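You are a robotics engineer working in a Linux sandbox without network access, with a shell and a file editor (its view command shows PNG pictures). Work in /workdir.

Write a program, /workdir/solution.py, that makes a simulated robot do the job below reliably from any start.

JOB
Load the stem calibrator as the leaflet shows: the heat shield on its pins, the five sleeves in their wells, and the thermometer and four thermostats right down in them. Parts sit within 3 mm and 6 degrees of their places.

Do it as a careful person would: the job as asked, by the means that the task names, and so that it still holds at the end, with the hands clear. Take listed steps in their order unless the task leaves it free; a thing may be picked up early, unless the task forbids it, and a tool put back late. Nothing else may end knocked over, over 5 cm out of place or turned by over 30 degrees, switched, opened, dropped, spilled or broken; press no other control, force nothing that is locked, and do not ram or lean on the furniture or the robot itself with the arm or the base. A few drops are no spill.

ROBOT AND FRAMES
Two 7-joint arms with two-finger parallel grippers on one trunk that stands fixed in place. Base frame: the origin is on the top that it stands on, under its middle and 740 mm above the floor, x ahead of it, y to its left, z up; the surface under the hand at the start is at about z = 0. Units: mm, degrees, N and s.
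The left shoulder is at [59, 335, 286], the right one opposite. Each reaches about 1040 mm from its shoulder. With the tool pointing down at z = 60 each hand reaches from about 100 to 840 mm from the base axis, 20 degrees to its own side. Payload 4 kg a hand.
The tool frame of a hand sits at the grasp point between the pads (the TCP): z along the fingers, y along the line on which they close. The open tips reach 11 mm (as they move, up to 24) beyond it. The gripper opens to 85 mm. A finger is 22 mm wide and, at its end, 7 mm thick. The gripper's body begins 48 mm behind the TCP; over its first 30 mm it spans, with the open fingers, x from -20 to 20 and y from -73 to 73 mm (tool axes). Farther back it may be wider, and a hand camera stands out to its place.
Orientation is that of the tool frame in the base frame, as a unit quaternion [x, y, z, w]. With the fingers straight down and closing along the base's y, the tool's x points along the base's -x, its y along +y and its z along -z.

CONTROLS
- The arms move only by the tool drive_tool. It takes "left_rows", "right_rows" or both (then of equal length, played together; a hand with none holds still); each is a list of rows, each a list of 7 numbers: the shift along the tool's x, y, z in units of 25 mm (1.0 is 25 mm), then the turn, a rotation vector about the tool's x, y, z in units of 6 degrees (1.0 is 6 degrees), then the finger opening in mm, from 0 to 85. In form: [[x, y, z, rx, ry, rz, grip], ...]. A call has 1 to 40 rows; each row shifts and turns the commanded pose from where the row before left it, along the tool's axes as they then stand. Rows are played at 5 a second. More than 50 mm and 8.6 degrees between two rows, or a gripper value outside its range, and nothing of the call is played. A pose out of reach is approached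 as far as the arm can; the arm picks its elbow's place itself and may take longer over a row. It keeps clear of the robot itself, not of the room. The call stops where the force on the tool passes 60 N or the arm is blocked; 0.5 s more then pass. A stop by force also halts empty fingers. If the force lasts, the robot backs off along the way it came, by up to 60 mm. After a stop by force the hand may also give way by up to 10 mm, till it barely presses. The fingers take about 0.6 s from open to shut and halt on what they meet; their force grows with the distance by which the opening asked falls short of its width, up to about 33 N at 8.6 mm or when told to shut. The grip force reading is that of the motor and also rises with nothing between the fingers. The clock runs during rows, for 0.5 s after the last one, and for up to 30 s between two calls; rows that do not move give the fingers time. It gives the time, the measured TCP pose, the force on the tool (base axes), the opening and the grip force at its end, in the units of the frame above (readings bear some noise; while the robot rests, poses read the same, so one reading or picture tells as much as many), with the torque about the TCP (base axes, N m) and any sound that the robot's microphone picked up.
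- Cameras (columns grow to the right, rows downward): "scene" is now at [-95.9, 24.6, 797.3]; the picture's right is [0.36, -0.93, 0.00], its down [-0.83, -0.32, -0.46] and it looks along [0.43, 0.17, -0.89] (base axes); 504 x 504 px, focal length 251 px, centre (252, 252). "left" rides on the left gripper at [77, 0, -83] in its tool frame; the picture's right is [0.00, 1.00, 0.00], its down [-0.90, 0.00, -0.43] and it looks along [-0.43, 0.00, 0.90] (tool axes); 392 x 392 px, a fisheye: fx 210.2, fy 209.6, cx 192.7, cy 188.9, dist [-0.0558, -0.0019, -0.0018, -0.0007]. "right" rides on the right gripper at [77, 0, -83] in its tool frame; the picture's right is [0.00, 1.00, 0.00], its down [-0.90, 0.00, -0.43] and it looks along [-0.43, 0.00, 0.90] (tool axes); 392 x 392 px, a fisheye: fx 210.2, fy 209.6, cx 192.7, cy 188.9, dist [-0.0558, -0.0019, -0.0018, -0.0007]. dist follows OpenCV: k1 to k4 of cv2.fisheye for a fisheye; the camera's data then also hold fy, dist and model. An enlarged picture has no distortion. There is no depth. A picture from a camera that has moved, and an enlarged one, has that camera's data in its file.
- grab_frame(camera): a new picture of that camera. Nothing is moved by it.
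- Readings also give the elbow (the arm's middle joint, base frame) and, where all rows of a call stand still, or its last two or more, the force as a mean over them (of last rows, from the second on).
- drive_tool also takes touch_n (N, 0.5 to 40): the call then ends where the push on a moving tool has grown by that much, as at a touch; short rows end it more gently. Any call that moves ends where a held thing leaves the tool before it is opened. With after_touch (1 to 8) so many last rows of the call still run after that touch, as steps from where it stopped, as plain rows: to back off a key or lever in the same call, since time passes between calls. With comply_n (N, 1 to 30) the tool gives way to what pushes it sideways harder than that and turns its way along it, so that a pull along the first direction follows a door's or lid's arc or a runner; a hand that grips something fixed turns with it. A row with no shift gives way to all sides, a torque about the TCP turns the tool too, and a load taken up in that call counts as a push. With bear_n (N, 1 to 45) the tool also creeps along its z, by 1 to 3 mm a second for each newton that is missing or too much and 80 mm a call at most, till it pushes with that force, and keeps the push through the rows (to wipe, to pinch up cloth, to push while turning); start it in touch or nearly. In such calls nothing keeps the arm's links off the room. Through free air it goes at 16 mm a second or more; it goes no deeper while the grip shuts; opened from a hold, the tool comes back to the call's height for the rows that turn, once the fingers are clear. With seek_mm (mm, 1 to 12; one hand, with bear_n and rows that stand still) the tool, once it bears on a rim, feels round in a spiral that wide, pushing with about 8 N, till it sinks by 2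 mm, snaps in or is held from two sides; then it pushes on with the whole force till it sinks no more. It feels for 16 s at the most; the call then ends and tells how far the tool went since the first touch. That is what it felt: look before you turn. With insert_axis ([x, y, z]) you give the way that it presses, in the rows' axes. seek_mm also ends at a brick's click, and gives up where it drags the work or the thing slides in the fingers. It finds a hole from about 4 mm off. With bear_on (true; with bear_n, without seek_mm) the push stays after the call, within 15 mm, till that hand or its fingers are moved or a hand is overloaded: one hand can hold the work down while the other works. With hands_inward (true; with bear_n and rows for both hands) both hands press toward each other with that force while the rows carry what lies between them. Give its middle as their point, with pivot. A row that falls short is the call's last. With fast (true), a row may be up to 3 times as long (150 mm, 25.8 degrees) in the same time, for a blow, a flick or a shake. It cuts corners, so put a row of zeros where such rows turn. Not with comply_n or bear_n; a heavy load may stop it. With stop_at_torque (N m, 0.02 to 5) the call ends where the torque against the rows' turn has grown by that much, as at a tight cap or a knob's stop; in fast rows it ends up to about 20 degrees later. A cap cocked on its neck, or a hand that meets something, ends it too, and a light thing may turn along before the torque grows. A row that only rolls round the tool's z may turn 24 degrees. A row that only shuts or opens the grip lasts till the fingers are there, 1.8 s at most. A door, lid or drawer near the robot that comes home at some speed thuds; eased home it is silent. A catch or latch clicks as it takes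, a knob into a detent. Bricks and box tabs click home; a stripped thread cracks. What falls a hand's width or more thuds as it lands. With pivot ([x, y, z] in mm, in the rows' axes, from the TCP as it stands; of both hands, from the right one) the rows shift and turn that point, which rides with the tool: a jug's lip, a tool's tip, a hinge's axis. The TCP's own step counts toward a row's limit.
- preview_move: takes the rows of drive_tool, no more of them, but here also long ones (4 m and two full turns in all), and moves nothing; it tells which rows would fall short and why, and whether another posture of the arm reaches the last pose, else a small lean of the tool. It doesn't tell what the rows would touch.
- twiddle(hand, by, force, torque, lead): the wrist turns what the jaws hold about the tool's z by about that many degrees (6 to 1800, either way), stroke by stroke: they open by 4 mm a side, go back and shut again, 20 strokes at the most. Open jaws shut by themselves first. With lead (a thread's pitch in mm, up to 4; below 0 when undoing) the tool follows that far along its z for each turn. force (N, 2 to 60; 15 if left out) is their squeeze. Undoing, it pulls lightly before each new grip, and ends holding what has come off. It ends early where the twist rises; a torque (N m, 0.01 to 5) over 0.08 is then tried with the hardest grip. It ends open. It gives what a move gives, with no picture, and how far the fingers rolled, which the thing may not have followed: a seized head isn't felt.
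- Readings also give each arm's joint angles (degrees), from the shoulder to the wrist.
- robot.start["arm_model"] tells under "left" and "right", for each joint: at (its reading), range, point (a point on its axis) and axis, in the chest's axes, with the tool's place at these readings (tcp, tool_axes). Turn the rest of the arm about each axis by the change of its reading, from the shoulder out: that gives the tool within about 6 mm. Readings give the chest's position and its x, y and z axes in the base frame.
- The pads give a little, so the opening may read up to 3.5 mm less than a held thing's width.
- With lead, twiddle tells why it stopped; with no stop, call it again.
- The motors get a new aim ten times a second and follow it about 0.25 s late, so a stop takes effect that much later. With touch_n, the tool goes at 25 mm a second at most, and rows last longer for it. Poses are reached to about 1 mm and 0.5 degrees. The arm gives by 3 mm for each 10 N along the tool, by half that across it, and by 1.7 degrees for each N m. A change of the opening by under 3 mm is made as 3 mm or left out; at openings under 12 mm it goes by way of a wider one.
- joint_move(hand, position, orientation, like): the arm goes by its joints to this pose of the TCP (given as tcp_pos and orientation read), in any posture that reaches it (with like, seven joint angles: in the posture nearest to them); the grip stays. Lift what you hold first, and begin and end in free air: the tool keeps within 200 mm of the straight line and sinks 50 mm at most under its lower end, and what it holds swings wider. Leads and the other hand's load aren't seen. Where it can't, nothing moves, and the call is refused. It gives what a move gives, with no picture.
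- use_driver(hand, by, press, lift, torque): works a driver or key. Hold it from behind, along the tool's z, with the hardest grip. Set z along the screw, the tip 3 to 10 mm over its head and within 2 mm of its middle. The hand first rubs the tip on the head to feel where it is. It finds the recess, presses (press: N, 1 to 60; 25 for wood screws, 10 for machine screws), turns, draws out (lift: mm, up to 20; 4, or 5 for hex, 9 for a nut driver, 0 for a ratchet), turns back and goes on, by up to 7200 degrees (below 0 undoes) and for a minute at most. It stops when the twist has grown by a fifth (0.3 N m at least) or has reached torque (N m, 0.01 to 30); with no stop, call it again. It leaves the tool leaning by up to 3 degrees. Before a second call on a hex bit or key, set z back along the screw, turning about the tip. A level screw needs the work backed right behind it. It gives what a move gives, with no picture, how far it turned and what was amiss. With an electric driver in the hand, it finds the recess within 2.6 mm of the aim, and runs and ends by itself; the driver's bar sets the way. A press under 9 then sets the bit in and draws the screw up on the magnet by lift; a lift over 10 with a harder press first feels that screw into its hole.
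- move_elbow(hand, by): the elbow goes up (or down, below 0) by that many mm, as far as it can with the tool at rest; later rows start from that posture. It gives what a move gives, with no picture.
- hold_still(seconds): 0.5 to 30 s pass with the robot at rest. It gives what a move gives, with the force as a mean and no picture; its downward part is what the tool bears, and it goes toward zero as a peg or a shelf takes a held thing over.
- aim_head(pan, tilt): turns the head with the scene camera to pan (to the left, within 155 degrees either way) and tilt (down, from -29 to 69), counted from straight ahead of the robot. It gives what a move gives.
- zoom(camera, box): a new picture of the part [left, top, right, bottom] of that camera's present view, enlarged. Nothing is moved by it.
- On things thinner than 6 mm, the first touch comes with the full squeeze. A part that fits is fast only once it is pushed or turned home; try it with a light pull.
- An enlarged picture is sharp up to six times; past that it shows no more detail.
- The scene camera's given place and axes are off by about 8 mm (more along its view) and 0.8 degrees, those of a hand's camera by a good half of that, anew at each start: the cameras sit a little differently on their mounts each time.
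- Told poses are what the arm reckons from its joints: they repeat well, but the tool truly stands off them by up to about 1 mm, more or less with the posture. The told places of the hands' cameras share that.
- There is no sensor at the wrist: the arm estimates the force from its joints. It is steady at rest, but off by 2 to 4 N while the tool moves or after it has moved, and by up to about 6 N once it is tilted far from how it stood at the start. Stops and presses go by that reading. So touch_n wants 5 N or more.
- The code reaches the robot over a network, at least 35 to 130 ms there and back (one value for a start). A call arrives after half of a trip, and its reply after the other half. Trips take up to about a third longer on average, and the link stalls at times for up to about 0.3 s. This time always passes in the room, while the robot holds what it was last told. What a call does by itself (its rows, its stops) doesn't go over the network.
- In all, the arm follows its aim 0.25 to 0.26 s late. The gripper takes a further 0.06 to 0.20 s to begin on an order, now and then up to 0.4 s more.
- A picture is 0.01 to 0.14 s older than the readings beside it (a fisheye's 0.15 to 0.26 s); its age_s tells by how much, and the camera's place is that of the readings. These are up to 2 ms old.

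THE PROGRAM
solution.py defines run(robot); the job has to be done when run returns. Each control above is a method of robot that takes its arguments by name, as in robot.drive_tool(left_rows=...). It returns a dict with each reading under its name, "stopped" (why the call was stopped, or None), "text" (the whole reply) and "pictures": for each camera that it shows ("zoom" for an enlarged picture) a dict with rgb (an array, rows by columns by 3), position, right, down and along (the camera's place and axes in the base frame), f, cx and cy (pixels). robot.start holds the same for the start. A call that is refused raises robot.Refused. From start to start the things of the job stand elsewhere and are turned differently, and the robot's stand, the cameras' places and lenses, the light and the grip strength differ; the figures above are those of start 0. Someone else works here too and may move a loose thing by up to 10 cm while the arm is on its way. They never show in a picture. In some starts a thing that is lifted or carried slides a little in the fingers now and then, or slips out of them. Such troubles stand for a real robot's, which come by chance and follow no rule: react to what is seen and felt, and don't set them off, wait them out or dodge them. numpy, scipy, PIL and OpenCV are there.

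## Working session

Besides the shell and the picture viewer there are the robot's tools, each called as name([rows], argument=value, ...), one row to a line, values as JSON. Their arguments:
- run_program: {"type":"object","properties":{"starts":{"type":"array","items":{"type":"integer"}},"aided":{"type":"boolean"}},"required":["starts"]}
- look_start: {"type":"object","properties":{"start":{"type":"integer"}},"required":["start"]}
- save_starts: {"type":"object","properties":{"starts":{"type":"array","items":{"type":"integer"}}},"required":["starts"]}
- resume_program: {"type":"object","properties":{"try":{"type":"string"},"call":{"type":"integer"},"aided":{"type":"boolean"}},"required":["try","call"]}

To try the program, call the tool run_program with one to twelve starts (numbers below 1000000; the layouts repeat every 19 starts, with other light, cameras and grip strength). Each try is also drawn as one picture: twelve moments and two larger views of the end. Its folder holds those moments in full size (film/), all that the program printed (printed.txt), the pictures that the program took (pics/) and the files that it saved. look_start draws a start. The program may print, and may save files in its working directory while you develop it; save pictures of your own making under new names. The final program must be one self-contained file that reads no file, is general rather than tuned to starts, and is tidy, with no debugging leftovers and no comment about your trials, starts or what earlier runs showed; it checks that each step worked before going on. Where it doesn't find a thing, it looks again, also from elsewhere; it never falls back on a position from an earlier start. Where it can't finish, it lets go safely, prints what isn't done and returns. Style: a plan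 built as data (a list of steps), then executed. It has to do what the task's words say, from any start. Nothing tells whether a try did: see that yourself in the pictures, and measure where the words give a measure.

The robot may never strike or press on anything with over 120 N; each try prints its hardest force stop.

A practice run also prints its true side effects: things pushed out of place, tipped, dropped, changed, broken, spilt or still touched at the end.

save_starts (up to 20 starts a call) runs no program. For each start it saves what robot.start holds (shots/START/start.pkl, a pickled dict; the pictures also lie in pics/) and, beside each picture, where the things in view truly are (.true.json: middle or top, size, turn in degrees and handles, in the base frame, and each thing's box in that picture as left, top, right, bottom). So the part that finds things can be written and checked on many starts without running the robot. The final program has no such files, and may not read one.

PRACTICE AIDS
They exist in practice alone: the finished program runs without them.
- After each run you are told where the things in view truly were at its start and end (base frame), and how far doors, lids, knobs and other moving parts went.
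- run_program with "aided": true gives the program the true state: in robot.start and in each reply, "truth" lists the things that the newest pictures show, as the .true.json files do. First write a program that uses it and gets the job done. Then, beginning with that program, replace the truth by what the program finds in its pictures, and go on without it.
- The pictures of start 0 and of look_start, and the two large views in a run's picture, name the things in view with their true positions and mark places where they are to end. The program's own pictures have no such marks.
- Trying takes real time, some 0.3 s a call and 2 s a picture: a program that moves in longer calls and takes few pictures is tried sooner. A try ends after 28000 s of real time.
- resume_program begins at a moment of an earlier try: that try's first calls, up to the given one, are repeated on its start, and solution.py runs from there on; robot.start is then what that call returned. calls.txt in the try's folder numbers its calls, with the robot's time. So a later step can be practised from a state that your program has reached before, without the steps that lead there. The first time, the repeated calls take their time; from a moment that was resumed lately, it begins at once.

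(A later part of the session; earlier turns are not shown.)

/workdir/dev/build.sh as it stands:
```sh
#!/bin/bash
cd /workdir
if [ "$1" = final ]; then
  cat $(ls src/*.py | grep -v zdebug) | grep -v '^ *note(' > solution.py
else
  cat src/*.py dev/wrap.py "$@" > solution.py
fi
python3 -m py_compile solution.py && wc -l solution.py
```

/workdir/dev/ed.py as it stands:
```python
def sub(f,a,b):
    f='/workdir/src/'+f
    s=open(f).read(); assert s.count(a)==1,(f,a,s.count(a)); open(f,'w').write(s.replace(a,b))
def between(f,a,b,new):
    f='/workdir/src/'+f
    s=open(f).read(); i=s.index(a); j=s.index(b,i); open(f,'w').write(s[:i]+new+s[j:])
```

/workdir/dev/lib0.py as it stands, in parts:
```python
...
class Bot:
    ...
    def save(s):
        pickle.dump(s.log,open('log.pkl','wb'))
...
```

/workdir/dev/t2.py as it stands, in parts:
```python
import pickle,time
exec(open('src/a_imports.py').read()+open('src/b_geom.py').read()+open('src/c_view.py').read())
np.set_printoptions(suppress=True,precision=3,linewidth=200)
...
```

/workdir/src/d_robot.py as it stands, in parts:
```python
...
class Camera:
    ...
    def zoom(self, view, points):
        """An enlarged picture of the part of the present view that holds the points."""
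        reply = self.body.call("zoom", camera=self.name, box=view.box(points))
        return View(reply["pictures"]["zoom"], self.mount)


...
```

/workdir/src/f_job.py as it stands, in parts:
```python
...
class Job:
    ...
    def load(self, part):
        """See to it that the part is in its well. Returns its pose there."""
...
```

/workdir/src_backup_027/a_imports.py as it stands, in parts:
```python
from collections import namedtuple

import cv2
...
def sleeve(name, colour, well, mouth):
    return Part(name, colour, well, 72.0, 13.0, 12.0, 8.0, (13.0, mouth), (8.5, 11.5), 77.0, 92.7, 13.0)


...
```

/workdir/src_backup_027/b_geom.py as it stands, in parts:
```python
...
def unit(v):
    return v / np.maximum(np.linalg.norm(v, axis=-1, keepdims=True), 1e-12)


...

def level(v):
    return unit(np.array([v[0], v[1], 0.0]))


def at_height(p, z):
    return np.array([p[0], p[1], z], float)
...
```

```bash
cd /workdir && python3 - <<'EOF'
exec(open('dev/ed.py').read())
sub('a_imports.py','from collections import namedtuple\n','''"""Load the stem calibrator: the heat shield, five sleeves, and an instrument in each sleeve.

The head finds things roughly and the hands' cameras measure them. The right hand fits the
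shield, the left one the sleeves and instruments. Each thing is looked at again in the hand,
lowered by feel, and looked at once more in its place.
"""
from collections import namedtuple
''')
EOF
dev/build.sh final && (python3 -m pyflakes solution.py 2>&1 | head; grep -n 'note(\|LOG\|open(\|truth\|print(' solution.py; awk 'length>120' solution.py; python3 - <<'EOF'
import ast,re,collections
src=open('/workdir/solution.py').read()
t=ast.parse(src)
names=[n.name for n in ast.walk(t) if isinstance(n,(ast.FunctionDef,ast.ClassDef))]+[x.id for n in t.body if isinstance(n,ast.Assign) for x in n.targets if isinstance(x,ast.Name)]
for n in names:
    if len(re.findall(r'\b'+n+r'\b',src))<2: print('unused',n)
for f in ast.walk(t):
    if isinstance(f,ast.FunctionDef):
        st={x.id for x in ast.walk(f) if isinstance(x,ast.Name) and isinstance(x.ctx,ast.Store)}|{a.arg for a in f.args.args}
        ld={x.id for x in ast.walk(f) if isinstance(x,ast.Name) and isinstance(x.ctx,ast.Load)}
        if st-ld-{'_','self'}: print(f.name,st-ld-{'_','self'})
EOF
); sed -n '/^# -* the job/,$p' solution.py
```

```text
1163 solution.py
python3.13: No module named pyflakes
745:    def in_the_open(self, point):
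815:                if not rough or not self.in_the_open(rough.p):
937:            print("will look again:", trouble)
1144:    print("Stopped:", trouble)
1146:        print("Not done:", step.title)
1152:            print(f"The {arm.side} hand is not clear:", further)
1163:    print("The calibrator is loaded.")
unused level
unused run
unused __matmul__
# ---------------------------------------------------------------- the job

HEAD_AIMS = [(15, 62), (-30, 55), (60, 55), (15, 40)]
# Views of the wells that calibrate a hand's camera: turn of the hand, place of the wells from the TCP.
CALIBRATION_VIEWS = [(0, (-20, 0, 130)), (45, (20, 0, 100)), (0, (20, 40, 100)),
                     (0, (20, -40, 100)), (-45, (20, 0, 100))]
SHIELD_WIDTH = 2 * SHIELD_HALF[1]
SHIELD_OPENING = SHIELD_WIDTH + 8
# Grasps of the shield: the hand's lean across it, and the place along it.
LEANS = (0, 4, -4, 7, -7, 10, -10, 13, -13)
GRASP_PLACES = (0, 30, -30, 60, -60, 90, -90, 120, -120)
CARRY = 128.0  # height of a stem's tip while it is carried
ATTEMPTS = 8


def opening_for(part):
    return 2 * part.radius + 14


class Job:
    def __init__(self, robot):
        self.body = Body(robot)
        self.head = Camera(self.body, "scene")
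        self.left, self.right = Arm(self.body, "left"), Arm(self.body, "right")
        self.block = None  # the calibrator, as last measured
        self.blocks = {}   # the calibrator as each arm reckons it
        self.shield = None  # the point where the shield was last seen or left
        self.places = {}   # the same for the top of each part
        self.racks = {}    # the middle of the rack in which each part stood

    @property
    def heading(self):
        """The way along the wells that leads away from the robot."""
        way = self.block.R[:, 0]
        return way if way @ self.block.p > 0 else -way

    def floor(self, points):
        """The height of the bench or the calibrator under each point."""
        over = (np.abs(self.block.local(points)[..., :2]) < BLOCK_HALF + 2).all(-1)
        return np.where(over, TOP, 0.0)

    def in_the_open(self, point):
        """Whether a hand may go there; the leaflet stands behind the calibrator."""
        return self.block.local(point)[1] > -BLOCK_HALF[1]

    def clear_hands(self):
        for arm in (self.right, self.left):
            arm.park()

    # ---- the calibrator

    def overviews(self):
        """Wide pictures from the head, each with the point of the bench in its middle."""
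        for pan, tilt in HEAD_AIMS:
            self.body.call("aim_head", pan=pan, tilt=tilt)
            view = self.head.look()
            middle = view.towards(view.pose.point([0, 0, 1]), 0.0)
            yield self.head.zoom(view, circle(middle, 420)[0]), middle

    def find_calibrator(self):
        for view, middle in self.overviews():
            row = find_row(Map(view, at_height(middle, TOP), 450, 1.5), pale, 0.7)
            if row:
                self.block = Pose(view.towards(row.p, TOP), row.R)
                shield = spot_shield(view, at_height(middle, 15), 450)
                self.shield = shield and shield.p
                return
        raise Trouble("the calibrator is not to be seen")

    def calibrate(self, side):
        """Measure the calibrator with one hand's camera, and that camera's place on the hand."""
        arm = getattr(self, side)
        self.clear_hands()
        views = [arm.look_at(self.block.p, turn([0, 0, angle]) @ self.heading, offset)
                 for angle, offset in CALIBRATION_VIEWS]
        for view in views:
            row = find_row(Map(view, self.block.p, 170, 1.0), pale, 0.4)
            if row:
                mount = np.array([0, 0, (TOP - row.p[2]) / view.told.R[2, 2], 0, 0, 0])
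                block, mount, quality = fit_calibrator(views, row.shifted(mount[2] * view.told.R[:, 2]), mount)
                if quality > 0.6:
                    break
        else:
            raise Trouble(f"the {side} camera does not make out the wells")
        if not self.blocks:
            self.head.mount[:3] = (block.p - self.block.p) @ self.head.look().told.R
        arm.camera.mount = mount
        self.block = self.blocks[side] = right_way_round([view.remounted(mount) for view in views], block)

    # ---- the shield

    def shield_seat(self):
        return self.blocks["right"].shifted(SHIELD_THICKNESS * UP)

    def shield_guesses(self):
        if self.shield is not None:
            yield self.shield
        self.clear_hands()
        for view, middle in self.overviews():
            for height in (15, TOP + 15):
                shield = spot_shield(view, at_height(middle, height), 450)
                if shield:
                    yield shield.p

    def find_shield(self):
        """The shield's pose, from two pictures of the right hand."""
        arm = self.right
        for guess in filter(self.in_the_open, self.shield_guesses()):
            for _ in range(3):
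                first = arm.look_at(guess, self.heading, (30, 40, 140))
                rough = spot_shield(first, guess, 280)
                if not rough or not self.in_the_open(rough.p):
                    break
                second = arm.look_at(rough.p, self.heading, (20, -30, 110))
                shield = fit_shield([first, second], rough)
                if shield and shield_marks([first, second], shield) > 2.7:
                    self.shield = shield.p
                    return shield
                guess = rough.p
        raise Trouble("the shield is not to be seen")

    def shield_route(self, lying):
        """The shield's way from where it lies to above its pins; it rises beside the calibrator."""
        seat = self.shield_seat()
        over = seat.shifted(45 * UP)
        if lying.p[2] > TOP:
            return [lying.at_height(max(over.p[2], lying.p[2] + 20)), over]
        aside = 115 * np.sign(seat.local(lying.p)[1]) * seat.R[:, 1] + 40 * self.heading
        parallel = seat if seat.R[:, 0] @ lying.R[:, 0] > 0 else about_turn(seat)
        beside = parallel.shifted(aside).at_height(lying.p[2] + 35)
        onward = (beside.p - lying.p) * [1, 1, 0]
        free = lying.shifted(onward * 25 / max(np.linalg.norm(onward), 25) + 35 * UP)
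        return [lying.shifted(12 * UP), free, beside, beside.at_height(over.p[2]), over]

    def shield_grasps(self, shield):
        """Ways in to grasps across the shield that keep the hand off everything else, best first."""
        arm = self.right
        along = shield.R[:, 0] * np.sign(shield.R[:, 0] @ self.heading)
        tips = fingertips(SHIELD_WIDTH) + fingertips(SHIELD_OPENING)
        options = [(lean, u) for lean in LEANS for u in GRASP_PLACES]
        tried = set()
        for lean, u in sorted(options, key=lambda option: 12 * abs(option[0]) + abs(option[1])):
            R = axes(along, -shield.R[:, 2]) @ turn([lean, 0, 0])
            depth = SHIELD_THICKNESS - 1.5 + SHIELD_HALF[1] * abs(np.sin(np.radians(lean)))
            grasp = Pose(shield.point([u, 0, -depth]) - R[:, 2] * finger_reach(SHIELD_WIDTH), R)
            rise = max(0.0, (self.floor(grasp.point(tips)) + 1 - grasp.point(tips)[:, 2]).max())
            grasp = grasp.shifted(rise * UP)
            wide = grasp.point(knuckles(SHIELD_OPENING))
            if u in tried or rise > 3.5 or (wide[:, 2] < self.floor(wide) + 2).any():
                continue
            near = grasp.nudged([0, 0, -14, 0, 0, 0])
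            way_in = near.shifted(56 * UP), near, grasp
            way_on = [pose @ shield.inverse() @ grasp for pose in self.shield_route(shield)]
            if arm.reaches(*arm.route(near.at_height(CLEAR + 25)), *way_in, *way_on):
                tried.add(u)
                yield way_in

    def pick_shield(self, shield):
        """Grasp the shield, coming from above the calibrator. Returns its pose in the hand."""
        arm = self.right
        hub = Pose(at_height(self.block.p + 60 * self.heading, CLEAR + 25), pointing_down(self.heading))
        arm.move(hub)
        for above, near, grasp in self.shield_grasps(shield):
            arm.grip = SHIELD_OPENING
            arm.travel(above)
            now = fit_shield([arm.camera.look()], shield, hand=above)
            if not now or np.linalg.norm(now.p - shield.p) > 2.5:
                raise Trouble("the shield is not where it was")
            if not arm.feel(near, step=5.0):
                arm.settle(near)
                arm.feel(grasp)
            if arm.miss(grasp)[0] < 2.5 and arm.grasp(SHIELD_WIDTH):
                return arm.pose.inverse() @ shield
            arm.fingers(SHIELD_OPENING)
            arm.move(near, above, step=15.0)
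            arm.travel(hub)
        raise Trouble("the shield cannot be grasped")

    def shield_in_hand(self, held):
        """Where the shield is in the right hand now; held is where it was."""
        arm = self.right
        arm.check_hold(SHIELD_WIDTH, "shield")
        view, expected = arm.camera.look(), arm.pose @ held
        shield = fit_shield([view], expected, hand=arm.pose)
        if not shield:
            row = spot_shield(view, expected.p, 200)
            if not row:
                raise Trouble("the shield is not seen in the hand")
            shield = min(same_holes(row), key=lambda pose: np.linalg.norm(pose.point(PINS) - expected.point(PINS)))
        return arm.pose.inverse() @ shield

    def place_shield(self, held):
        """Carry the shield over the calibrator and lower it onto the pins."""
        arm, seat = self.right, self.shield_seat()
        for pose in self.shield_route(arm.pose @ held):
            arm.move(pose @ held.inverse(), step=15.0)
            held = self.shield_in_hand(held)
        for _ in range(4):
            arm.settle(seat.shifted((PIN_HEIGHT + 8) * UP) @ held.inverse())
            held = self.shield_in_hand(held)
            arm.settle(seat.shifted((PIN_HEIGHT + 4) * UP) @ held.inverse())
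            arm.feel(arm.aim.shifted(-(PIN_HEIGHT + 8) * UP), step=2.0)
            if (arm.pose @ held).p[2] - seat.p[2] < PIN_HEIGHT - 4.5:
                arm.fingers(SHIELD_OPENING + 4)
                return
            arm.move(arm.aim.shifted(15 * UP), step=10.0)
            held = self.shield_in_hand(held)
        raise Trouble("the shield does not go onto its pins")

    def move_shield(self, shield):
        """Take the shield to its pins; however that ends, it is next looked for under the hand."""
        held = self.pick_shield(shield)
        try:
            self.place_shield(held)
        finally:
            carried = (self.right.pose @ held).p
            self.shield = at_height(carried, self.floor(carried) + 12)

    def fit_heat_shield(self):
        self.left.park()
        for attempts_left in range(ATTEMPTS, -1, -1):
            shield, seat = self.find_shield(), self.shield_seat()
            if np.linalg.norm(shield.p - seat.p) < 2 and (np.abs(seat.turn_to(shield)) < (5.5, 1.5, 1.5)).all():
                return
            if attempts_left:
                self.attempt(self.right, lambda: self.move_shield(shield))
        raise Trouble("the shield is not on its pins")

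    def attempt(self, arm, action):
        """Do something that is checked afterwards and can be done again."""
        try:
            action()
        except Trouble as trouble:
            print("will look again:", trouble)
            arm.let_go()
            arm.park()

    # ---- finding sleeves and instruments

    def seat(self, part):
        return at_height(self.blocks["left"].point([WELLS[part.well], 0, 0]), part.seated)

    def close_views(self):
        """Close pictures from the head, beyond the calibrator's ends first, each with its middle."""
        self.clear_hands()
        spots = [(u, v, 0) for v in (0, 250) for u in (290, -290, 0)]
        for pan, tilt in HEAD_AIMS[:2]:
            self.body.call("aim_head", pan=pan, tilt=tilt)
            view = self.head.look()
            for middle in self.block.point(spots):
                yield self.head.zoom(view, circle(middle, 150)[0]), middle

    def find_rack(self, parts):
        """Find with the head where most of these parts stand."""
        for view, middle in self.close_views():
            heads = {part: spot_heads(view, part, at_height(middle, part.racked), 160) for part in parts}
            found = {part: places[0] for part, places in heads.items() if places}
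            if len(found) > len(parts) / 2:
                self.places.update(found)
                self.racks.update(dict.fromkeys(parts, np.mean(list(found.values()), 0)))
                return
        raise Trouble("the rack is not to be seen")

    def heading_for(self, part, place):
        """The hand's heading, along the wells if it can be, with which it gets to a part, or None."""
        for angle in (0, -20, 20, -45, 45, -70):
            heading = turn([0, 0, angle]) @ self.heading
            grasp = Pose(place + part.hold * UP, pointing_down(heading))
            if self.left.reaches(grasp.at_height(CLEAR + 20), grasp):
                return heading
        return None

    def part_guesses(self, part):
        """Where the part's top may be: as last known, in its rack, in its well or anywhere."""
        arm = self.left
        if part in self.places:
            yield self.places[part]
        rack = at_height(self.racks[part], part.racked)
        for angle in (0, -45):
            view = arm.look_at(rack, turn([0, 0, angle]) @ self.heading, (0, 0, 130))
            yield from spot_heads(arm.camera.zoom(view, circle(rack, 110)[0]), part, rack, 110)
        yield self.seat(part)
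        for view, middle in self.close_views():
            for height in (part.racked, part.seated):
                yield from spot_heads(view, part, at_height(middle, height), 160)

    def find_part(self, part):
        """The part's top as the left hand sees it from above; its x is the hand's heading."""
        arm = self.left
        arm.grip = opening_for(part)
        for guess in filter(self.in_the_open, self.part_guesses(part)):
            if self.floor(guess) == TOP:
                guess = self.seat(part)
            heading = self.heading_for(part, guess)
            if heading is None:
                continue
            view = arm.camera.zoom(arm.look_at(guess, heading, (0, 0, 55)), circle(guess, 45)[0])
            for head in spot_heads(view, part, guess, 35):
                pose, quality = fit_part(view, part, Pose(head, axes(heading, UP)),
                                         [2, 2, 0.1, 0.1, 0.1], (1.5, 0.8), whole=False)
                if quality > 0.3:
                    self.places[part] = pose.p
                    return pose
        raise Trouble(f"the {part.name} is not seen standing within reach")

    # ---- loading them

    def grasp_part(self, part, pose):
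        """Grasp a part by its head. Returns its pose in the hand."""
        arm = self.left
        grasp = Pose(pose.p + part.hold * UP, pointing_down(pose.R[:, 0]))
        arm.settle(grasp.shifted(22 * UP))
        arm.feel(grasp, step=5.0)
        if arm.miss(grasp)[0] > 2.5 or not arm.grasp(2 * part.radius):
            raise Trouble(f"the {part.name} cannot be grasped")
        return arm.pose.inverse() @ pose

    def dial_twist(self, view, pose):
        """By how many degrees an instrument's dial is turned away from the calibrator's front."""
        return np.clip(needle_turn(view, pose, self.block.R @ turn([0, 0, NEEDLE])[:, 0]), -25, 25)

    def part_in_hand(self, part, held):
        """Where the part is in the left hand now, with the turn of its dial; held is where it was."""
        arm = self.left
        arm.check_hold(2 * part.radius, part.name)
        expected = arm.pose @ held
        outline = np.vstack([circle([0, 0, 0], part.radius + 12)[0], circle([0, 0, -part.length], 25)[0]])
        view = arm.camera.zoom(arm.camera.look(), expected.point(outline))

        def fit(drop, tilt):
            guess = expected.nudged([0, 0, -drop, 0, tilt, 0])
            return fit_part(view, part, guess, [3, 1, 3, 1, 5], (3, 2, 1.2, 0.8, 0.6), whole=True)

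        pose, quality = fit(0, 0)
        if quality < 0.65:
            pose, quality = max((fit(drop, tilt) for drop in (0, 4, 8, -4) for tilt in (0, 6, -6, 12, -12)),
                                key=lambda result: result[1])
        if part in INSTRUMENTS:
            pose = pose.nudged([0, 0, 0, 0, 0, self.dial_twist(view, pose)])
        return arm.pose.inverse() @ pose

    def lower_part(self, part, held, height):
        """Lower the held part by feel. Returns whether its top has come down to this height."""
        arm = self.left

        def gap():
            return (arm.pose @ held).p[2] - height

        for _ in range(3):
            arm.feel(arm.aim.shifted(-(gap() + 6) * UP))
            arm.check_hold(2 * part.radius, part.name)
            if gap() < 2.5:
                return True
            arm.seek()
        return gap() < 2.5

    def put_part(self, part, held, place, mouth):
        """Put the held part into a hole, so that its top is at the place. Returns whether it went in."""
        arm = self.left
        goal = Pose(place, axes(arm.aim.R[:, 0], UP))
        for _ in range(3):
            arm.travel(goal.at_height(CARRY + part.length) @ held.inverse(), step=25.0)
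            held = self.part_in_hand(part, held)
            arm.settle(goal.at_height(mouth + part.length + 3) @ held.inverse())
            if self.lower_part(part, held, place[2]):
                arm.fingers(opening_for(part))
                self.places[part] = place
                return True
        return False

    def move_part(self, part, pose):
        """Take the part to its well, or back to the rack if it will not go in."""
        arm = self.left
        held = self.grasp_part(part, pose)
        arm.move(arm.aim.shifted((CARRY + part.length - pose.p[2]) * UP), step=12.0)
        mouth = TOP + SHIELD_THICKNESS if part in SLEEVES else SLEEVES[part.well].seated
        if not self.put_part(part, held, self.seat(part), mouth):
            self.put_part(part, held, pose.p, RACK_TOP)
            raise Trouble(f"the {part.name} does not go in")

    def load(self, part):
        """See to it that the part is in its well. Returns its pose there."""
        for attempts_left in range(ATTEMPTS, -1, -1):
            pose = self.find_part(part)
            if np.linalg.norm(pose.p - self.seat(part)) < 2.5:
                return pose
            if attempts_left:
                self.attempt(self.left, lambda: self.move_part(part, pose))
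        raise Trouble(f"the {part.name} is not in its well")

    def turn_part(self, part, pose, angle):
        """Turn a part about its stem where it stands."""
        arm = self.left
        self.grasp_part(part, pose)
        arm.move(Pose(arm.aim.p, turn(angle * UP) @ arm.aim.R))
        arm.fingers(opening_for(part))

    def face_dial(self, part):
        """Turn a seated instrument back if its dial no longer faces the front."""
        camera = self.left.camera
        for _ in range(3):
            pose = self.load(part)
            twist = self.dial_twist(camera.zoom(camera.look(), circle(pose.p, 25)[0]), pose)
            if abs(twist) < 3:
                return
            self.attempt(self.left, lambda: self.turn_part(part, pose, -twist))
        self.load(part)

    def inspect(self):
        """Look the loaded row over from the head, and see to any instrument that does not show there."""
        self.clear_hands()
        self.body.call("aim_head", pan=HEAD_AIMS[0][0], tilt=HEAD_AIMS[0][1])
        view = self.head.zoom(self.head.look(), circle(self.block.p, 170)[0])
        for part in INSTRUMENTS:
            heads = spot_heads(view, part, self.seat(part), 35)
            if not any(np.linalg.norm(head - self.seat(part)) < 8 for head in heads):
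                self.load(part)


# ---------------------------------------------------------------- the plan

Step = namedtuple("Step", "title action arguments", defaults=[()])

PLAN = [
    Step("take the hands out of the head's view", Job.clear_hands),
    Step("find the calibrator", Job.find_calibrator),
    Step("measure the wells with the left hand", Job.calibrate, ("left",)),
    Step("measure the wells with the right hand", Job.calibrate, ("right",)),
    Step("put the heat shield on its pins", Job.fit_heat_shield),
    Step("find the sleeves", Job.find_rack, (SLEEVES,)),
    Step("find the instruments", Job.find_rack, (INSTRUMENTS,)),
    *[Step(f"put the {part.name} into its well", Job.load, (part,)) for part in SLEEVES],
    *[Step(f"put the {part.name} into its sleeve", Job.load, (part,)) for part in INSTRUMENTS],
    *[Step(f"have the dial of the {part.name} face the front", Job.face_dial, (part,)) for part in INSTRUMENTS],
    Step("look the loaded calibrator over", Job.inspect),
    Step("take the hands clear", Job.clear_hands),
]


def give_up(job, steps, trouble):
    print("Stopped:", trouble)
    for step in steps:
        print("Not done:", step.title)
    for arm in (job.right, job.left):
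        try:
            arm.let_go()
            arm.park()
        except Trouble as further:
            print(f"The {arm.side} hand is not clear:", further)


def run(robot):
    job = Job(robot)
    for index, step in enumerate(PLAN):
        try:
            step.action(job, *step.arguments)
        except Trouble as trouble:
            give_up(job, PLAN[index:], trouble)
            return
    print("The calibrator is loaded.")
```

```bash
cd /workdir && python3 - <<'EOF'
exec(open('dev/ed.py').read())
sub('b_geom.py','''def level(v):
    return unit(np.array([v[0], v[1], 0.0]))


''','')
sub('f_job.py','''        self.block = None  # the calibrator, as last measured
        self.blocks = {}   # the calibrator as each arm reckons it
        self.shield = None  # the point where the shield was last seen or left
        self.places = {}   # the same for the top of each part
        self.racks = {}    # the middle of the rack in which each part stood
''','''        self.block = None   # the calibrator, as last measured
        self.blocks = {}    # the calibrator as each arm reckons it
        self.shield = None  # the point where the shield was last seen or left
        self.places = {}    # the same for the top of each part
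        self.racks = {}     # the middle of the rack in which each part stood
''')
EOF
dev/build.sh final && grep -n '\blevel\b\|note(' solution.py; cp solution.py solution_final_candidate.py; md5sum solution.py
```

```text
1159 solution.py
8c90005d379c0b24785f0c2f646a7174  solution.py
```

run_program(starts=[304,305,306,307,308,309,310,311,312,313,314,315])

```text
start 304: the program ran to its end; ended at 447 s after 324 calls; force stops 0; side effects: none; picture: runs/035_start304/film.png
truly, at the start (base frame, mm): heat shield middle [179.0, 147.0, 14.0], turned -131.0 degrees; green well sleeve middle [462.0, 279.0, 41.0], turned -135.0 degrees; white well sleeve middle [541.0, 359.0, 41.0], turned -135.0 degrees; red well sleeve middle [501.0, 319.0, 41.0], turned -135.0 degrees; black well sleeve middle [487.0, 373.0, 41.0], turned -135.0 degrees; purple well sleeve middle [448.0, 333.0, 41.0], turned -135.0 degrees; reference thermometer middle [66.0, -117.0, 53.0], turned -135.0 degrees; orange stem thermostat middle [105.0, -77.0, 57.0], turned -135.0 degrees; yellow stem thermostat middle [52.0, -63.0, 57.0], turned -135.0 degrees; blue stem thermostat middle [91.0, -23.0, 57.0], turned -135.0 degrees; green stem thermostat middle [145.0, -37.0, 57.0], turned -135.0 degrees; calibrator leaflet middle [504.0, -33.0, 133.0], turned -131.0 degrees
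truly, at the end (base frame, mm): heat shield middle [297.0, 128.0, 76.0], turned -135.0 degrees; green well sleeve middle [337.0, 167.0, 57.0], turned -132.0 degrees; white well sleeve middle [376.0, 207.0, 57.0], turned -152.0 degrees; red well sleeve middle [258.0, 88.0, 57.0], turned -133.0 degrees; black well sleeve middle [297.0, 127.0, 57.0], turned -136.0 degrees; purple well sleeve middle [218.0, 47.0, 57.0], turned -127.0 degrees; reference thermometer middle [296.0, 127.0, 70.0], turned -132.0 degrees; orange stem thermostat middle [376.0, 207.0, 74.0], turned -136.0 degrees; yellow stem thermostat middle [258.0, 88.0, 74.0], turned -136.0 degrees; blue stem thermostat middle [337.0, 167.0, 74.0], turned -131.0 degrees; green stem thermostat middle [218.0, 47.0, 74.0], turned -136.0 degrees
The calibrator is loaded.

start 305: the program ran to its end; ended at 469 s after 332 calls; force stops 0; side effects: none; picture: runs/035_start305/film.png
truly, at the start (base frame, mm): heat shield middle [158.0, 147.0, 14.0], turned -133.0 degrees; green well sleeve middle [426.0, 244.0, 41.0], turned -135.0 degrees; white well sleeve middle [506.0, 323.0, 41.0], turned -135.0 degrees; red well sleeve middle [466.0, 284.0, 41.0], turned -135.0 degrees; black well sleeve middle [452.0, 337.0, 41.0], turned -135.0 degrees; purple well sleeve middle [412.0, 298.0, 41.0], turned -135.0 degrees; reference thermometer middle [30.0, -152.0, 53.0], turned -135.0 degrees; orange stem thermostat middle [70.0, -112.0, 57.0], turned -135.0 degrees; yellow stem thermostat middle [16.0, -98.0, 57.0], turned -135.0 degrees; blue stem thermostat middle [56.0, -59.0, 57.0], turned -135.0 degrees; green stem thermostat middle [110.0, -73.0, 57.0], turned -135.0 degrees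; calibrator leaflet middle [423.0, -88.0, 133.0], turned -118.0 degrees
truly, at the end (base frame, mm): heat shield middle [262.0, 92.0, 76.0], turned -135.0 degrees; green well sleeve middle [301.0, 132.0, 57.0], turned -135.0 degrees; white well sleeve middle [341.0, 172.0, 57.0], turned -133.0 degrees; red well sleeve middle [222.0, 53.0, 57.0], turned -135.0 degrees; black well sleeve middle [261.0, 92.0, 57.0], turned -135.0 degrees; purple well sleeve middle [183.0, 12.0, 57.0], turned -142.0 degrees; reference thermometer middle [262.0, 92.0, 70.0], turned -136.0 degrees; orange stem thermostat middle [341.0, 172.0, 74.0], turned -136.0 degrees; yellow stem thermostat middle [222.0, 53.0, 74.0], turned -135.0 degrees; blue stem thermostat middle [301.0, 132.0, 74.0], turned -136.0 degrees; green stem thermostat middle [183.0, 12.0, 74.0], turned -135.0 degrees; calibrator leaflet middle [423.0, -88.0, 133.0], turned -118.0 degrees
will look again: the left arm was stopped: stopped in row 5 (left hand): the held thing left the tool; the commanded pose is now the measured one
The calibrator is loaded.

start 306: the program ran to its end; ended at 453 s after 311 calls; force stops 0; side effects: none; picture: runs/035_start306/film.png
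truly, at the start (base frame, mm): heat shield middle [186.0, 218.0, 11.0], turned -147.0 degrees; green well sleeve middle [426.0, 244.0, 41.0], turned -135.0 degrees; white well sleeve middle [506.0, 323.0, 41.0], turned -135.0 degrees; red well sleeve middle [466.0, 284.0, 41.0], turned -135.0 degrees; black well sleeve middle [452.0, 337.0, 41.0], turned -135.0 degrees; purple well sleeve middle [412.0, 298.0, 41.0], turned -135.0 degrees; reference thermometer middle [30.0, -152.0, 53.0], turned -135.0 degrees; orange stem thermostat middle [70.0, -112.0, 57.0], turned -135.0 degrees; yellow stem thermostat middle [16.0, -98.0, 57.0], turned -135.0 degrees; blue stem thermostat middle [56.0, -59.0, 57.0], turned -135.0 degrees; green stem thermostat middle [110.0, -73.0, 57.0], turned -135.0 degrees; calibrator leaflet middle [519.0, 5.0, 133.0], turned -127.0 degrees
truly, at the end (base frame, mm): heat shield middle [261.0, 92.0, 76.0], turned -135.0 degrees; green well sleeve middle [301.0, 131.0, 57.0], turned -135.0 degrees; white well sleeve middle [341.0, 171.0, 57.0], turned -135.0 degrees; red well sleeve middle [222.0, 53.0, 57.0], turned -130.0 degrees; black well sleeve middle [262.0, 91.0, 57.0], turned -135.0 degrees; purple well sleeve middle [183.0, 13.0, 57.0], turned -135.0 degrees; reference thermometer middle [262.0, 91.0, 70.0], turned -134.0 degrees; orange stem thermostat middle [341.0, 172.0, 74.0], turned -136.0 degrees; yellow stem thermostat middle [222.0, 53.0, 74.0], turned -135.0 degrees; blue stem thermostat middle [301.0, 131.0, 74.0], turned -135.0 degrees; green stem thermostat middle [183.0, 13.0, 74.0], turned -134.0 degrees
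The calibrator is loaded.

start 307: the program ran to its end; ended at 477 s after 333 calls; force stops 0; side effects: none; picture: runs/035_start307/film.png
truly, at the start (base frame, mm): heat shield middle [141.0, 165.0, 11.0], turned -117.0 degrees; green well sleeve middle [426.0, 244.0, 41.0], turned -135.0 degrees; white well sleeve middle [506.0, 323.0, 41.0], turned -135.0 degrees; red well sleeve middle [466.0, 284.0, 41.0], turned -135.0 degrees; black well sleeve middle [452.0, 337.0, 41.0], turned -135.0 degrees; purple well sleeve middle [412.0, 298.0, 41.0], turned -135.0 degrees; reference thermometer middle [30.0, -152.0, 53.0], turned -135.0 degrees; orange stem thermostat middle [70.0, -112.0, 57.0], turned -135.0 degrees; yellow stem thermostat middle [16.0, -98.0, 57.0], turned -135.0 degrees; blue stem thermostat middle [56.0, -59.0, 57.0], turned -135.0 degrees; green stem thermostat middle [110.0, -73.0, 57.0], turned -135.0 degrees; calibrator leaflet middle [487.0, -26.0, 133.0], turned -154.0 degrees
truly, at the end (base frame, mm): heat shield middle [262.0, 92.0, 76.0], turned -135.0 degrees; green well sleeve middle [301.0, 131.0, 57.0], turned -142.0 degrees; white well sleeve middle [341.0, 171.0, 57.0], turned -145.0 degrees; red well sleeve middle [222.0, 53.0, 57.0], turned -144.0 degrees; black well sleeve middle [262.0, 92.0, 57.0], turned -135.0 degrees; purple well sleeve middle [183.0, 13.0, 57.0], turned -135.0 degrees; reference thermometer middle [262.0, 92.0, 70.0], turned -134.0 degrees; orange stem thermostat middle [341.0, 171.0, 74.0], turned -135.0 degrees; yellow stem thermostat middle [222.0, 53.0, 74.0], turned -136.0 degrees; blue stem thermostat middle [301.0, 131.0, 74.0], turned -134.0 degrees; green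 stem thermostat middle [182.0, 13.0, 74.0], turned -136.0 degrees
will look again: the left arm was stopped: stopped in row 5 (left hand): the held thing left the tool; the commanded pose is now the measured one
The calibrator is loaded.

start 308: the program ran to its end; ended at 468 s after 319 calls; force stops 0; side effects: none; picture: runs/035_start308/film.png
truly, at the start (base frame, mm): heat shield middle [137.0, 167.0, 10.0], turned -137.0 degrees; green well sleeve middle [426.0, 244.0, 41.0], turned -135.0 degrees; white well sleeve middle [506.0, 323.0, 41.0], turned -135.0 degrees; red well sleeve middle [466.0, 284.0, 41.0], turned -135.0 degrees; black well sleeve middle [452.0, 337.0, 41.0], turned -135.0 degrees; purple well sleeve middle [412.0, 298.0, 41.0], turned -135.0 degrees; reference thermometer middle [30.0, -152.0, 53.0], turned -135.0 degrees; orange stem thermostat middle [70.0, -112.0, 57.0], turned -135.0 degrees; yellow stem thermostat middle [16.0, -98.0, 57.0], turned -135.0 degrees; blue stem thermostat middle [56.0, -59.0, 57.0], turned -135.0 degrees; green stem thermostat middle [110.0, -73.0, 57.0], turned -135.0 degrees; calibrator leaflet middle [438.0, -132.0, 133.0], turned -150.0 degrees
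truly, at the end (base frame, mm): heat shield middle [261.0, 92.0, 76.0], turned -135.0 degrees; green well sleeve middle [302.0, 131.0, 57.0], turned -134.0 degrees; white well sleeve middle [341.0, 172.0, 57.0], turned -135.0 degrees; red well sleeve middle [222.0, 53.0, 57.0], turned -136.0 degrees; black well sleeve middle [262.0, 92.0, 57.0], turned -134.0 degrees; purple well sleeve middle [183.0, 13.0, 57.0], turned -135.0 degrees; reference thermometer middle [262.0, 92.0, 70.0], turned -133.0 degrees; orange stem thermostat middle [341.0, 172.0, 74.0], turned -135.0 degrees; yellow stem thermostat middle [222.0, 53.0, 74.0], turned -135.0 degrees; blue stem thermostat middle [302.0, 131.0, 74.0], turned -135.0 degrees; green stem thermostat middle [183.0, 12.0, 74.0], turned -136.0 degrees; calibrator leaflet middle [438.0, -132.0, 133.0], turned -150.0 degrees
The calibrator is loaded.

start 309: the program ran to its end; ended at 460 s after 324 calls; force stops 0; side effects: none; picture: runs/035_start309/film.png
truly, at the start (base frame, mm): heat shield middle [193.0, 160.0, 14.0], turned -138.0 degrees; green well sleeve middle [426.0, 244.0, 41.0], turned -135.0 degrees; white well sleeve middle [506.0, 323.0, 41.0], turned -135.0 degrees; red well sleeve middle [466.0, 284.0, 41.0], turned -135.0 degrees; black well sleeve middle [452.0, 337.0, 41.0], turned -135.0 degrees; purple well sleeve middle [412.0, 298.0, 41.0], turned -135.0 degrees; reference thermometer middle [30.0, -152.0, 53.0], turned -135.0 degrees; orange stem thermostat middle [70.0, -112.0, 57.0], turned -135.0 degrees; yellow stem thermostat middle [16.0, -98.0, 57.0], turned -135.0 degrees; blue stem thermostat middle [56.0, -59.0, 57.0], turned -135.0 degrees; green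 stem thermostat middle [110.0, -73.0, 57.0], turned -135.0 degrees; calibrator leaflet middle [469.0, -78.0, 133.0], turned -148.0 degrees
truly, at the end (base frame, mm): heat shield middle [262.0, 92.0, 76.0], turned -135.0 degrees; green well sleeve middle [301.0, 131.0, 57.0], turned -134.0 degrees; white well sleeve middle [341.0, 172.0, 57.0], turned -135.0 degrees; red well sleeve middle [223.0, 52.0, 57.0], turned -133.0 degrees; black well sleeve middle [262.0, 92.0, 57.0], turned -135.0 degrees; purple well sleeve middle [182.0, 14.0, 57.0], turned -125.0 degrees; reference thermometer middle [262.0, 92.0, 70.0], turned -134.0 degrees; orange stem thermostat middle [341.0, 172.0, 74.0], turned -135.0 degrees; yellow stem thermostat middle [223.0, 52.0, 74.0], turned -136.0 degrees; blue stem thermostat middle [301.0, 131.0, 74.0], turned -136.0 degrees; green stem thermostat middle [183.0, 13.0, 74.0], turned -135.0 degrees; calibrator leaflet middle [469.0, -78.0, 133.0], turned -148.0 degrees
The calibrator is loaded.

start 310: the program ran to its end; ended at 512 s after 344 calls; force stops 0; side effects: none; picture: runs/035_start310/film.png
truly, at the start (base frame, mm): heat shield middle [139.0, 154.0, 12.0], turned -135.0 degrees; green well sleeve middle [426.0, 244.0, 41.0], turned -135.0 degrees; white well sleeve middle [506.0, 323.0, 41.0], turned -135.0 degrees; red well sleeve middle [466.0, 284.0, 41.0], turned -135.0 degrees; black well sleeve middle [452.0, 337.0, 41.0], turned -135.0 degrees; purple well sleeve middle [412.0, 298.0, 41.0], turned -135.0 degrees; reference thermometer middle [30.0, -152.0, 53.0], turned -135.0 degrees; orange stem thermostat middle [70.0, -112.0, 57.0], turned -135.0 degrees; yellow stem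 thermostat middle [16.0, -98.0, 57.0], turned -135.0 degrees; blue stem thermostat middle [56.0, -59.0, 57.0], turned -135.0 degrees; green stem thermostat middle [110.0, -73.0, 57.0], turned -135.0 degrees; calibrator leaflet middle [491.0, -41.0, 133.0], turned -153.0 degrees
truly, at the end (base frame, mm): heat shield middle [262.0, 92.0, 76.0], turned -135.0 degrees; green well sleeve middle [302.0, 132.0, 57.0], turned -133.0 degrees; white well sleeve middle [341.0, 172.0, 57.0], turned -134.0 degrees; red well sleeve middle [222.0, 53.0, 57.0], turned -135.0 degrees; black well sleeve middle [261.0, 92.0, 57.0], turned -135.0 degrees; purple well sleeve middle [182.0, 13.0, 57.0], turned -136.0 degrees; reference thermometer middle [261.0, 92.0, 70.0], turned -133.0 degrees; orange stem thermostat middle [341.0, 172.0, 74.0], turned -135.0 degrees; yellow stem thermostat middle [222.0, 53.0, 74.0], turned -136.0 degrees; blue stem thermostat middle [302.0, 132.0, 74.0], turned -136.0 degrees; green stem thermostat middle [182.0, 13.0, 74.0], turned -135.0 degrees
will look again: the shield is not where it was
The calibrator is loaded.

start 311: the program ran to its end; ended at 435 s after 304 calls; force stops 0; side effects: none; picture: runs/035_start311/film.png
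truly, at the start (base frame, mm): heat shield middle [132.0, 165.0, 10.0], turned -138.0 degrees; green well sleeve middle [426.0, 244.0, 41.0], turned -135.0 degrees; white well sleeve middle [506.0, 323.0, 41.0], turned -135.0 degrees; red well sleeve middle [466.0, 284.0, 41.0], turned -135.0 degrees; black well sleeve middle [452.0, 337.0, 41.0], turned -135.0 degrees; purple well sleeve middle [412.0, 298.0, 41.0], turned -135.0 degrees; reference thermometer middle [30.0, -152.0, 53.0], turned -135.0 degrees; orange stem thermostat middle [70.0, -112.0, 57.0], turned -135.0 degrees; yellow stem thermostat middle [16.0, -98.0, 57.0], turned -135.0 degrees; blue stem thermostat middle [56.0, -59.0, 57.0], turned -135.0 degrees; green stem thermostat middle [110.0, -73.0, 57.0], turned -135.0 degrees; calibrator leaflet middle [482.0, -28.0, 133.0], turned -141.0 degrees
truly, at the end (base frame, mm): heat shield middle [262.0, 92.0, 76.0], turned -135.0 degrees; green well sleeve middle [301.0, 132.0, 57.0], turned -135.0 degrees; white well sleeve middle [341.0, 172.0, 57.0], turned -133.0 degrees; red well sleeve middle [223.0, 52.0, 57.0], turned -136.0 degrees; black well sleeve middle [261.0, 92.0, 57.0], turned -135.0 degrees; purple well sleeve middle [183.0, 13.0, 57.0], turned -134.0 degrees; reference thermometer middle [261.0, 91.0, 70.0], turned -136.0 degrees; orange stem thermostat middle [341.0, 172.0, 74.0], turned -135.0 degrees; yellow stem thermostat middle [223.0, 52.0, 74.0], turned -136.0 degrees; blue stem thermostat middle [301.0, 132.0, 74.0], turned -137.0 degrees; green stem thermostat middle [183.0, 13.0, 74.0], turned -135.0 degrees
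The calibrator is loaded.

start 312: the program ran to its end; ended at 434 s after 306 calls; force stops 0; side effects: none; picture: runs/035_start312/film.png
truly, at the start (base frame, mm): heat shield middle [145.0, 159.0, 12.0], turned -135.0 degrees; green well sleeve middle [426.0, 244.0, 41.0], turned -135.0 degrees; white well sleeve middle [506.0, 323.0, 41.0], turned -135.0 degrees; red well sleeve middle [466.0, 284.0, 41.0], turned -135.0 degrees; black well sleeve middle [452.0, 337.0, 41.0], turned -135.0 degrees; purple well sleeve middle [412.0, 298.0, 41.0], turned -135.0 degrees; reference thermometer middle [30.0, -152.0, 53.0], turned -135.0 degrees; orange stem thermostat middle [70.0, -112.0, 57.0], turned -135.0 degrees; yellow stem thermostat middle [16.0, -98.0, 57.0], turned -135.0 degrees; blue stem thermostat middle [56.0, -59.0, 57.0], turned -135.0 degrees; green stem thermostat middle [110.0, -73.0, 57.0], turned -135.0 degrees; calibrator leaflet middle [474.0, 39.0, 133.0], turned -126.0 degrees
truly, at the end (base frame, mm): heat shield middle [262.0, 92.0, 76.0], turned -135.0 degrees; green well sleeve middle [301.0, 131.0, 57.0], turned -135.0 degrees; white well sleeve middle [341.0, 172.0, 57.0], turned -134.0 degrees; red well sleeve middle [222.0, 53.0, 57.0], turned -137.0 degrees; black well sleeve middle [262.0, 92.0, 57.0], turned -135.0 degrees; purple well sleeve middle [183.0, 13.0, 57.0], turned -132.0 degrees; reference thermometer middle [262.0, 92.0, 70.0], turned -136.0 degrees; orange stem thermostat middle [341.0, 172.0, 74.0], turned -135.0 degrees; yellow stem thermostat middle [223.0, 53.0, 74.0], turned -136.0 degrees; blue stem thermostat middle [301.0, 132.0, 74.0], turned -135.0 degrees; green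 stem thermostat middle [183.0, 13.0, 74.0], turned -134.0 degrees
The calibrator is loaded.

start 313: the program ran to its end; ended at 444 s after 306 calls; force stops 0; side effects: none; picture: runs/035_start313/film.png
truly, at the start (base frame, mm): heat shield middle [210.0, 201.0, 14.0], turned -137.0 degrees; green well sleeve middle [426.0, 244.0, 41.0], turned -135.0 degrees; white well sleeve middle [506.0, 323.0, 41.0], turned -135.0 degrees; red well sleeve middle [466.0, 284.0, 41.0], turned -135.0 degrees; black well sleeve middle [452.0, 337.0, 41.0], turned -135.0 degrees; purple well sleeve middle [412.0, 298.0, 41.0], turned -135.0 degrees; reference thermometer middle [30.0, -152.0, 53.0], turned -135.0 degrees; orange stem thermostat middle [70.0, -112.0, 57.0], turned -135.0 degrees; yellow stem thermostat middle [16.0, -98.0, 57.0], turned -135.0 degrees; blue stem thermostat middle [56.0, -59.0, 57.0], turned -135.0 degrees; green stem thermostat middle [110.0, -73.0, 57.0], turned -135.0 degrees; calibrator leaflet middle [496.0, 22.0, 133.0], turned -147.0 degrees
truly, at the end (base frame, mm): heat shield middle [262.0, 92.0, 76.0], turned -135.0 degrees; green well sleeve middle [301.0, 131.0, 57.0], turned -125.0 degrees; white well sleeve middle [341.0, 172.0, 57.0], turned -133.0 degrees; red well sleeve middle [222.0, 52.0, 57.0], turned -136.0 degrees; black well sleeve middle [262.0, 92.0, 57.0], turned -124.0 degrees; purple well sleeve middle [182.0, 12.0, 57.0], turned -125.0 degrees; reference thermometer middle [263.0, 92.0, 70.0], turned -135.0 degrees; orange stem thermostat middle [341.0, 172.0, 74.0], turned -135.0 degrees; yellow stem thermostat middle [222.0, 53.0, 74.0], turned -135.0 degrees; blue stem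 thermostat middle [301.0, 131.0, 74.0], turned -136.0 degrees; green stem thermostat middle [183.0, 12.0, 74.0], turned -135.0 degrees
The calibrator is loaded.

start 314: the program ran to its end; ended at 469 s after 321 calls; force stops 0; side effects: none; picture: runs/035_start314/film.png
truly, at the start (base frame, mm): heat shield middle [173.0, 174.0, 14.0], turned -138.0 degrees; green well sleeve middle [462.0, 279.0, 41.0], turned -135.0 degrees; white well sleeve middle [541.0, 359.0, 41.0], turned -135.0 degrees; red well sleeve middle [501.0, 319.0, 41.0], turned -135.0 degrees; black well sleeve middle [487.0, 373.0, 41.0], turned -135.0 degrees; purple well sleeve middle [448.0, 333.0, 41.0], turned -135.0 degrees; reference thermometer middle [66.0, -117.0, 53.0], turned -135.0 degrees; orange stem thermostat middle [105.0, -77.0, 57.0], turned -135.0 degrees; yellow stem thermostat middle [52.0, -63.0, 57.0], turned -135.0 degrees; blue stem thermostat middle [91.0, -23.0, 57.0], turned -135.0 degrees; green stem thermostat middle [145.0, -37.0, 57.0], turned -135.0 degrees; calibrator leaflet middle [527.0, -58.0, 133.0], turned -146.0 degrees
truly, at the end (base frame, mm): heat shield middle [297.0, 128.0, 76.0], turned -135.0 degrees; green well sleeve middle [337.0, 166.0, 57.0], turned -135.0 degrees; white well sleeve middle [376.0, 207.0, 57.0], turned -129.0 degrees; red well sleeve middle [258.0, 88.0, 57.0], turned -133.0 degrees; black well sleeve middle [297.0, 128.0, 57.0], turned -134.0 degrees; purple well sleeve middle [218.0, 48.0, 57.0], turned -135.0 degrees; reference thermometer middle [297.0, 128.0, 70.0], turned -135.0 degrees; orange stem thermostat middle [376.0, 207.0, 74.0], turned -136.0 degrees; yellow stem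 thermostat middle [258.0, 88.0, 74.0], turned -135.0 degrees; blue stem thermostat middle [337.0, 166.0, 74.0], turned -134.0 degrees; green stem thermostat middle [218.0, 49.0, 74.0], turned -136.0 degrees
The calibrator is loaded.

start 315: the program ran to its end; ended at 481 s after 320 calls; force stops 0; side effects: none; picture: runs/035_start315/film.png
truly, at the start (base frame, mm): heat shield middle [199.0, 219.0, 12.0], turned -144.0 degrees; green well sleeve middle [426.0, 244.0, 41.0], turned -135.0 degrees; white well sleeve middle [506.0, 323.0, 41.0], turned -135.0 degrees; red well sleeve middle [466.0, 284.0, 41.0], turned -135.0 degrees; black well sleeve middle [452.0, 337.0, 41.0], turned -135.0 degrees; purple well sleeve middle [412.0, 298.0, 41.0], turned -135.0 degrees; reference thermometer middle [30.0, -152.0, 53.0], turned -135.0 degrees; orange stem thermostat middle [70.0, -112.0, 57.0], turned -135.0 degrees; yellow stem thermostat middle [16.0, -98.0, 57.0], turned -135.0 degrees; blue stem thermostat middle [56.0, -59.0, 57.0], turned -135.0 degrees; green stem thermostat middle [110.0, -73.0, 57.0], turned -135.0 degrees; calibrator leaflet middle [465.0, 16.0, 133.0], turned -134.0 degrees
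truly, at the end (base frame, mm): heat shield middle [262.0, 92.0, 76.0], turned -135.0 degrees; green well sleeve middle [301.0, 132.0, 57.0], turned -135.0 degrees; white well sleeve middle [341.0, 171.0, 57.0], turned -134.0 degrees; red well sleeve middle [222.0, 52.0, 57.0], turned -135.0 degrees; black well sleeve middle [262.0, 93.0, 57.0], turned -135.0 degrees; purple well sleeve middle [183.0, 13.0, 57.0], turned -135.0 degrees; reference thermometer middle [262.0, 93.0, 70.0], turned -133.0 degrees; orange stem thermostat middle [342.0, 171.0, 74.0], turned -137.0 degrees; yellow stem thermostat middle [222.0, 52.0, 74.0], turned -136.0 degrees; blue stem thermostat middle [301.0, 132.0, 74.0], turned -137.0 degrees; green stem thermostat middle [183.0, 13.0, 74.0], turned -136.0 degrees
The calibrator is loaded.
```

```bash
cd /workdir && python3 - <<'EOF'
from PIL import Image
import glob,json
Z=sorted(glob.glob('runs/035_start304/pics/*zoom.png'))
print(len(Z),[ (z[-12:-9],round(json.load(open(z[:-4]+'.json'))['position'][2])) for z in Z[:22]])
H=[z for z in Z if json.load(open(z[:-4]+'.json'))['position'][2]<500]
sel=H[0:3]+H[3:6]
W=Image.new('RGB',(1500,1000))
for i,z in enumerate(sel): W.paste(Image.open(z).resize((500,500),Image.LANCZOS),((i%3)*500,(i//3)*500))
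W.save('/tmp/a.png')
EOF
```

```text
47 [('009', 798), ('083', 798), ('086', 798), ('087', 798), ('092', 216), ('100', 296), ('111', 231), ('115', 215), ('126', 296), ('135', 230), ('139', 214), ('147', 296), ('158', 231), ('162', 216), ('171', 295), ('181', 231), ('186', 215), ('196', 295), ('203', 231), ('208', 242), ('215', 313), ('223', 260)]
```

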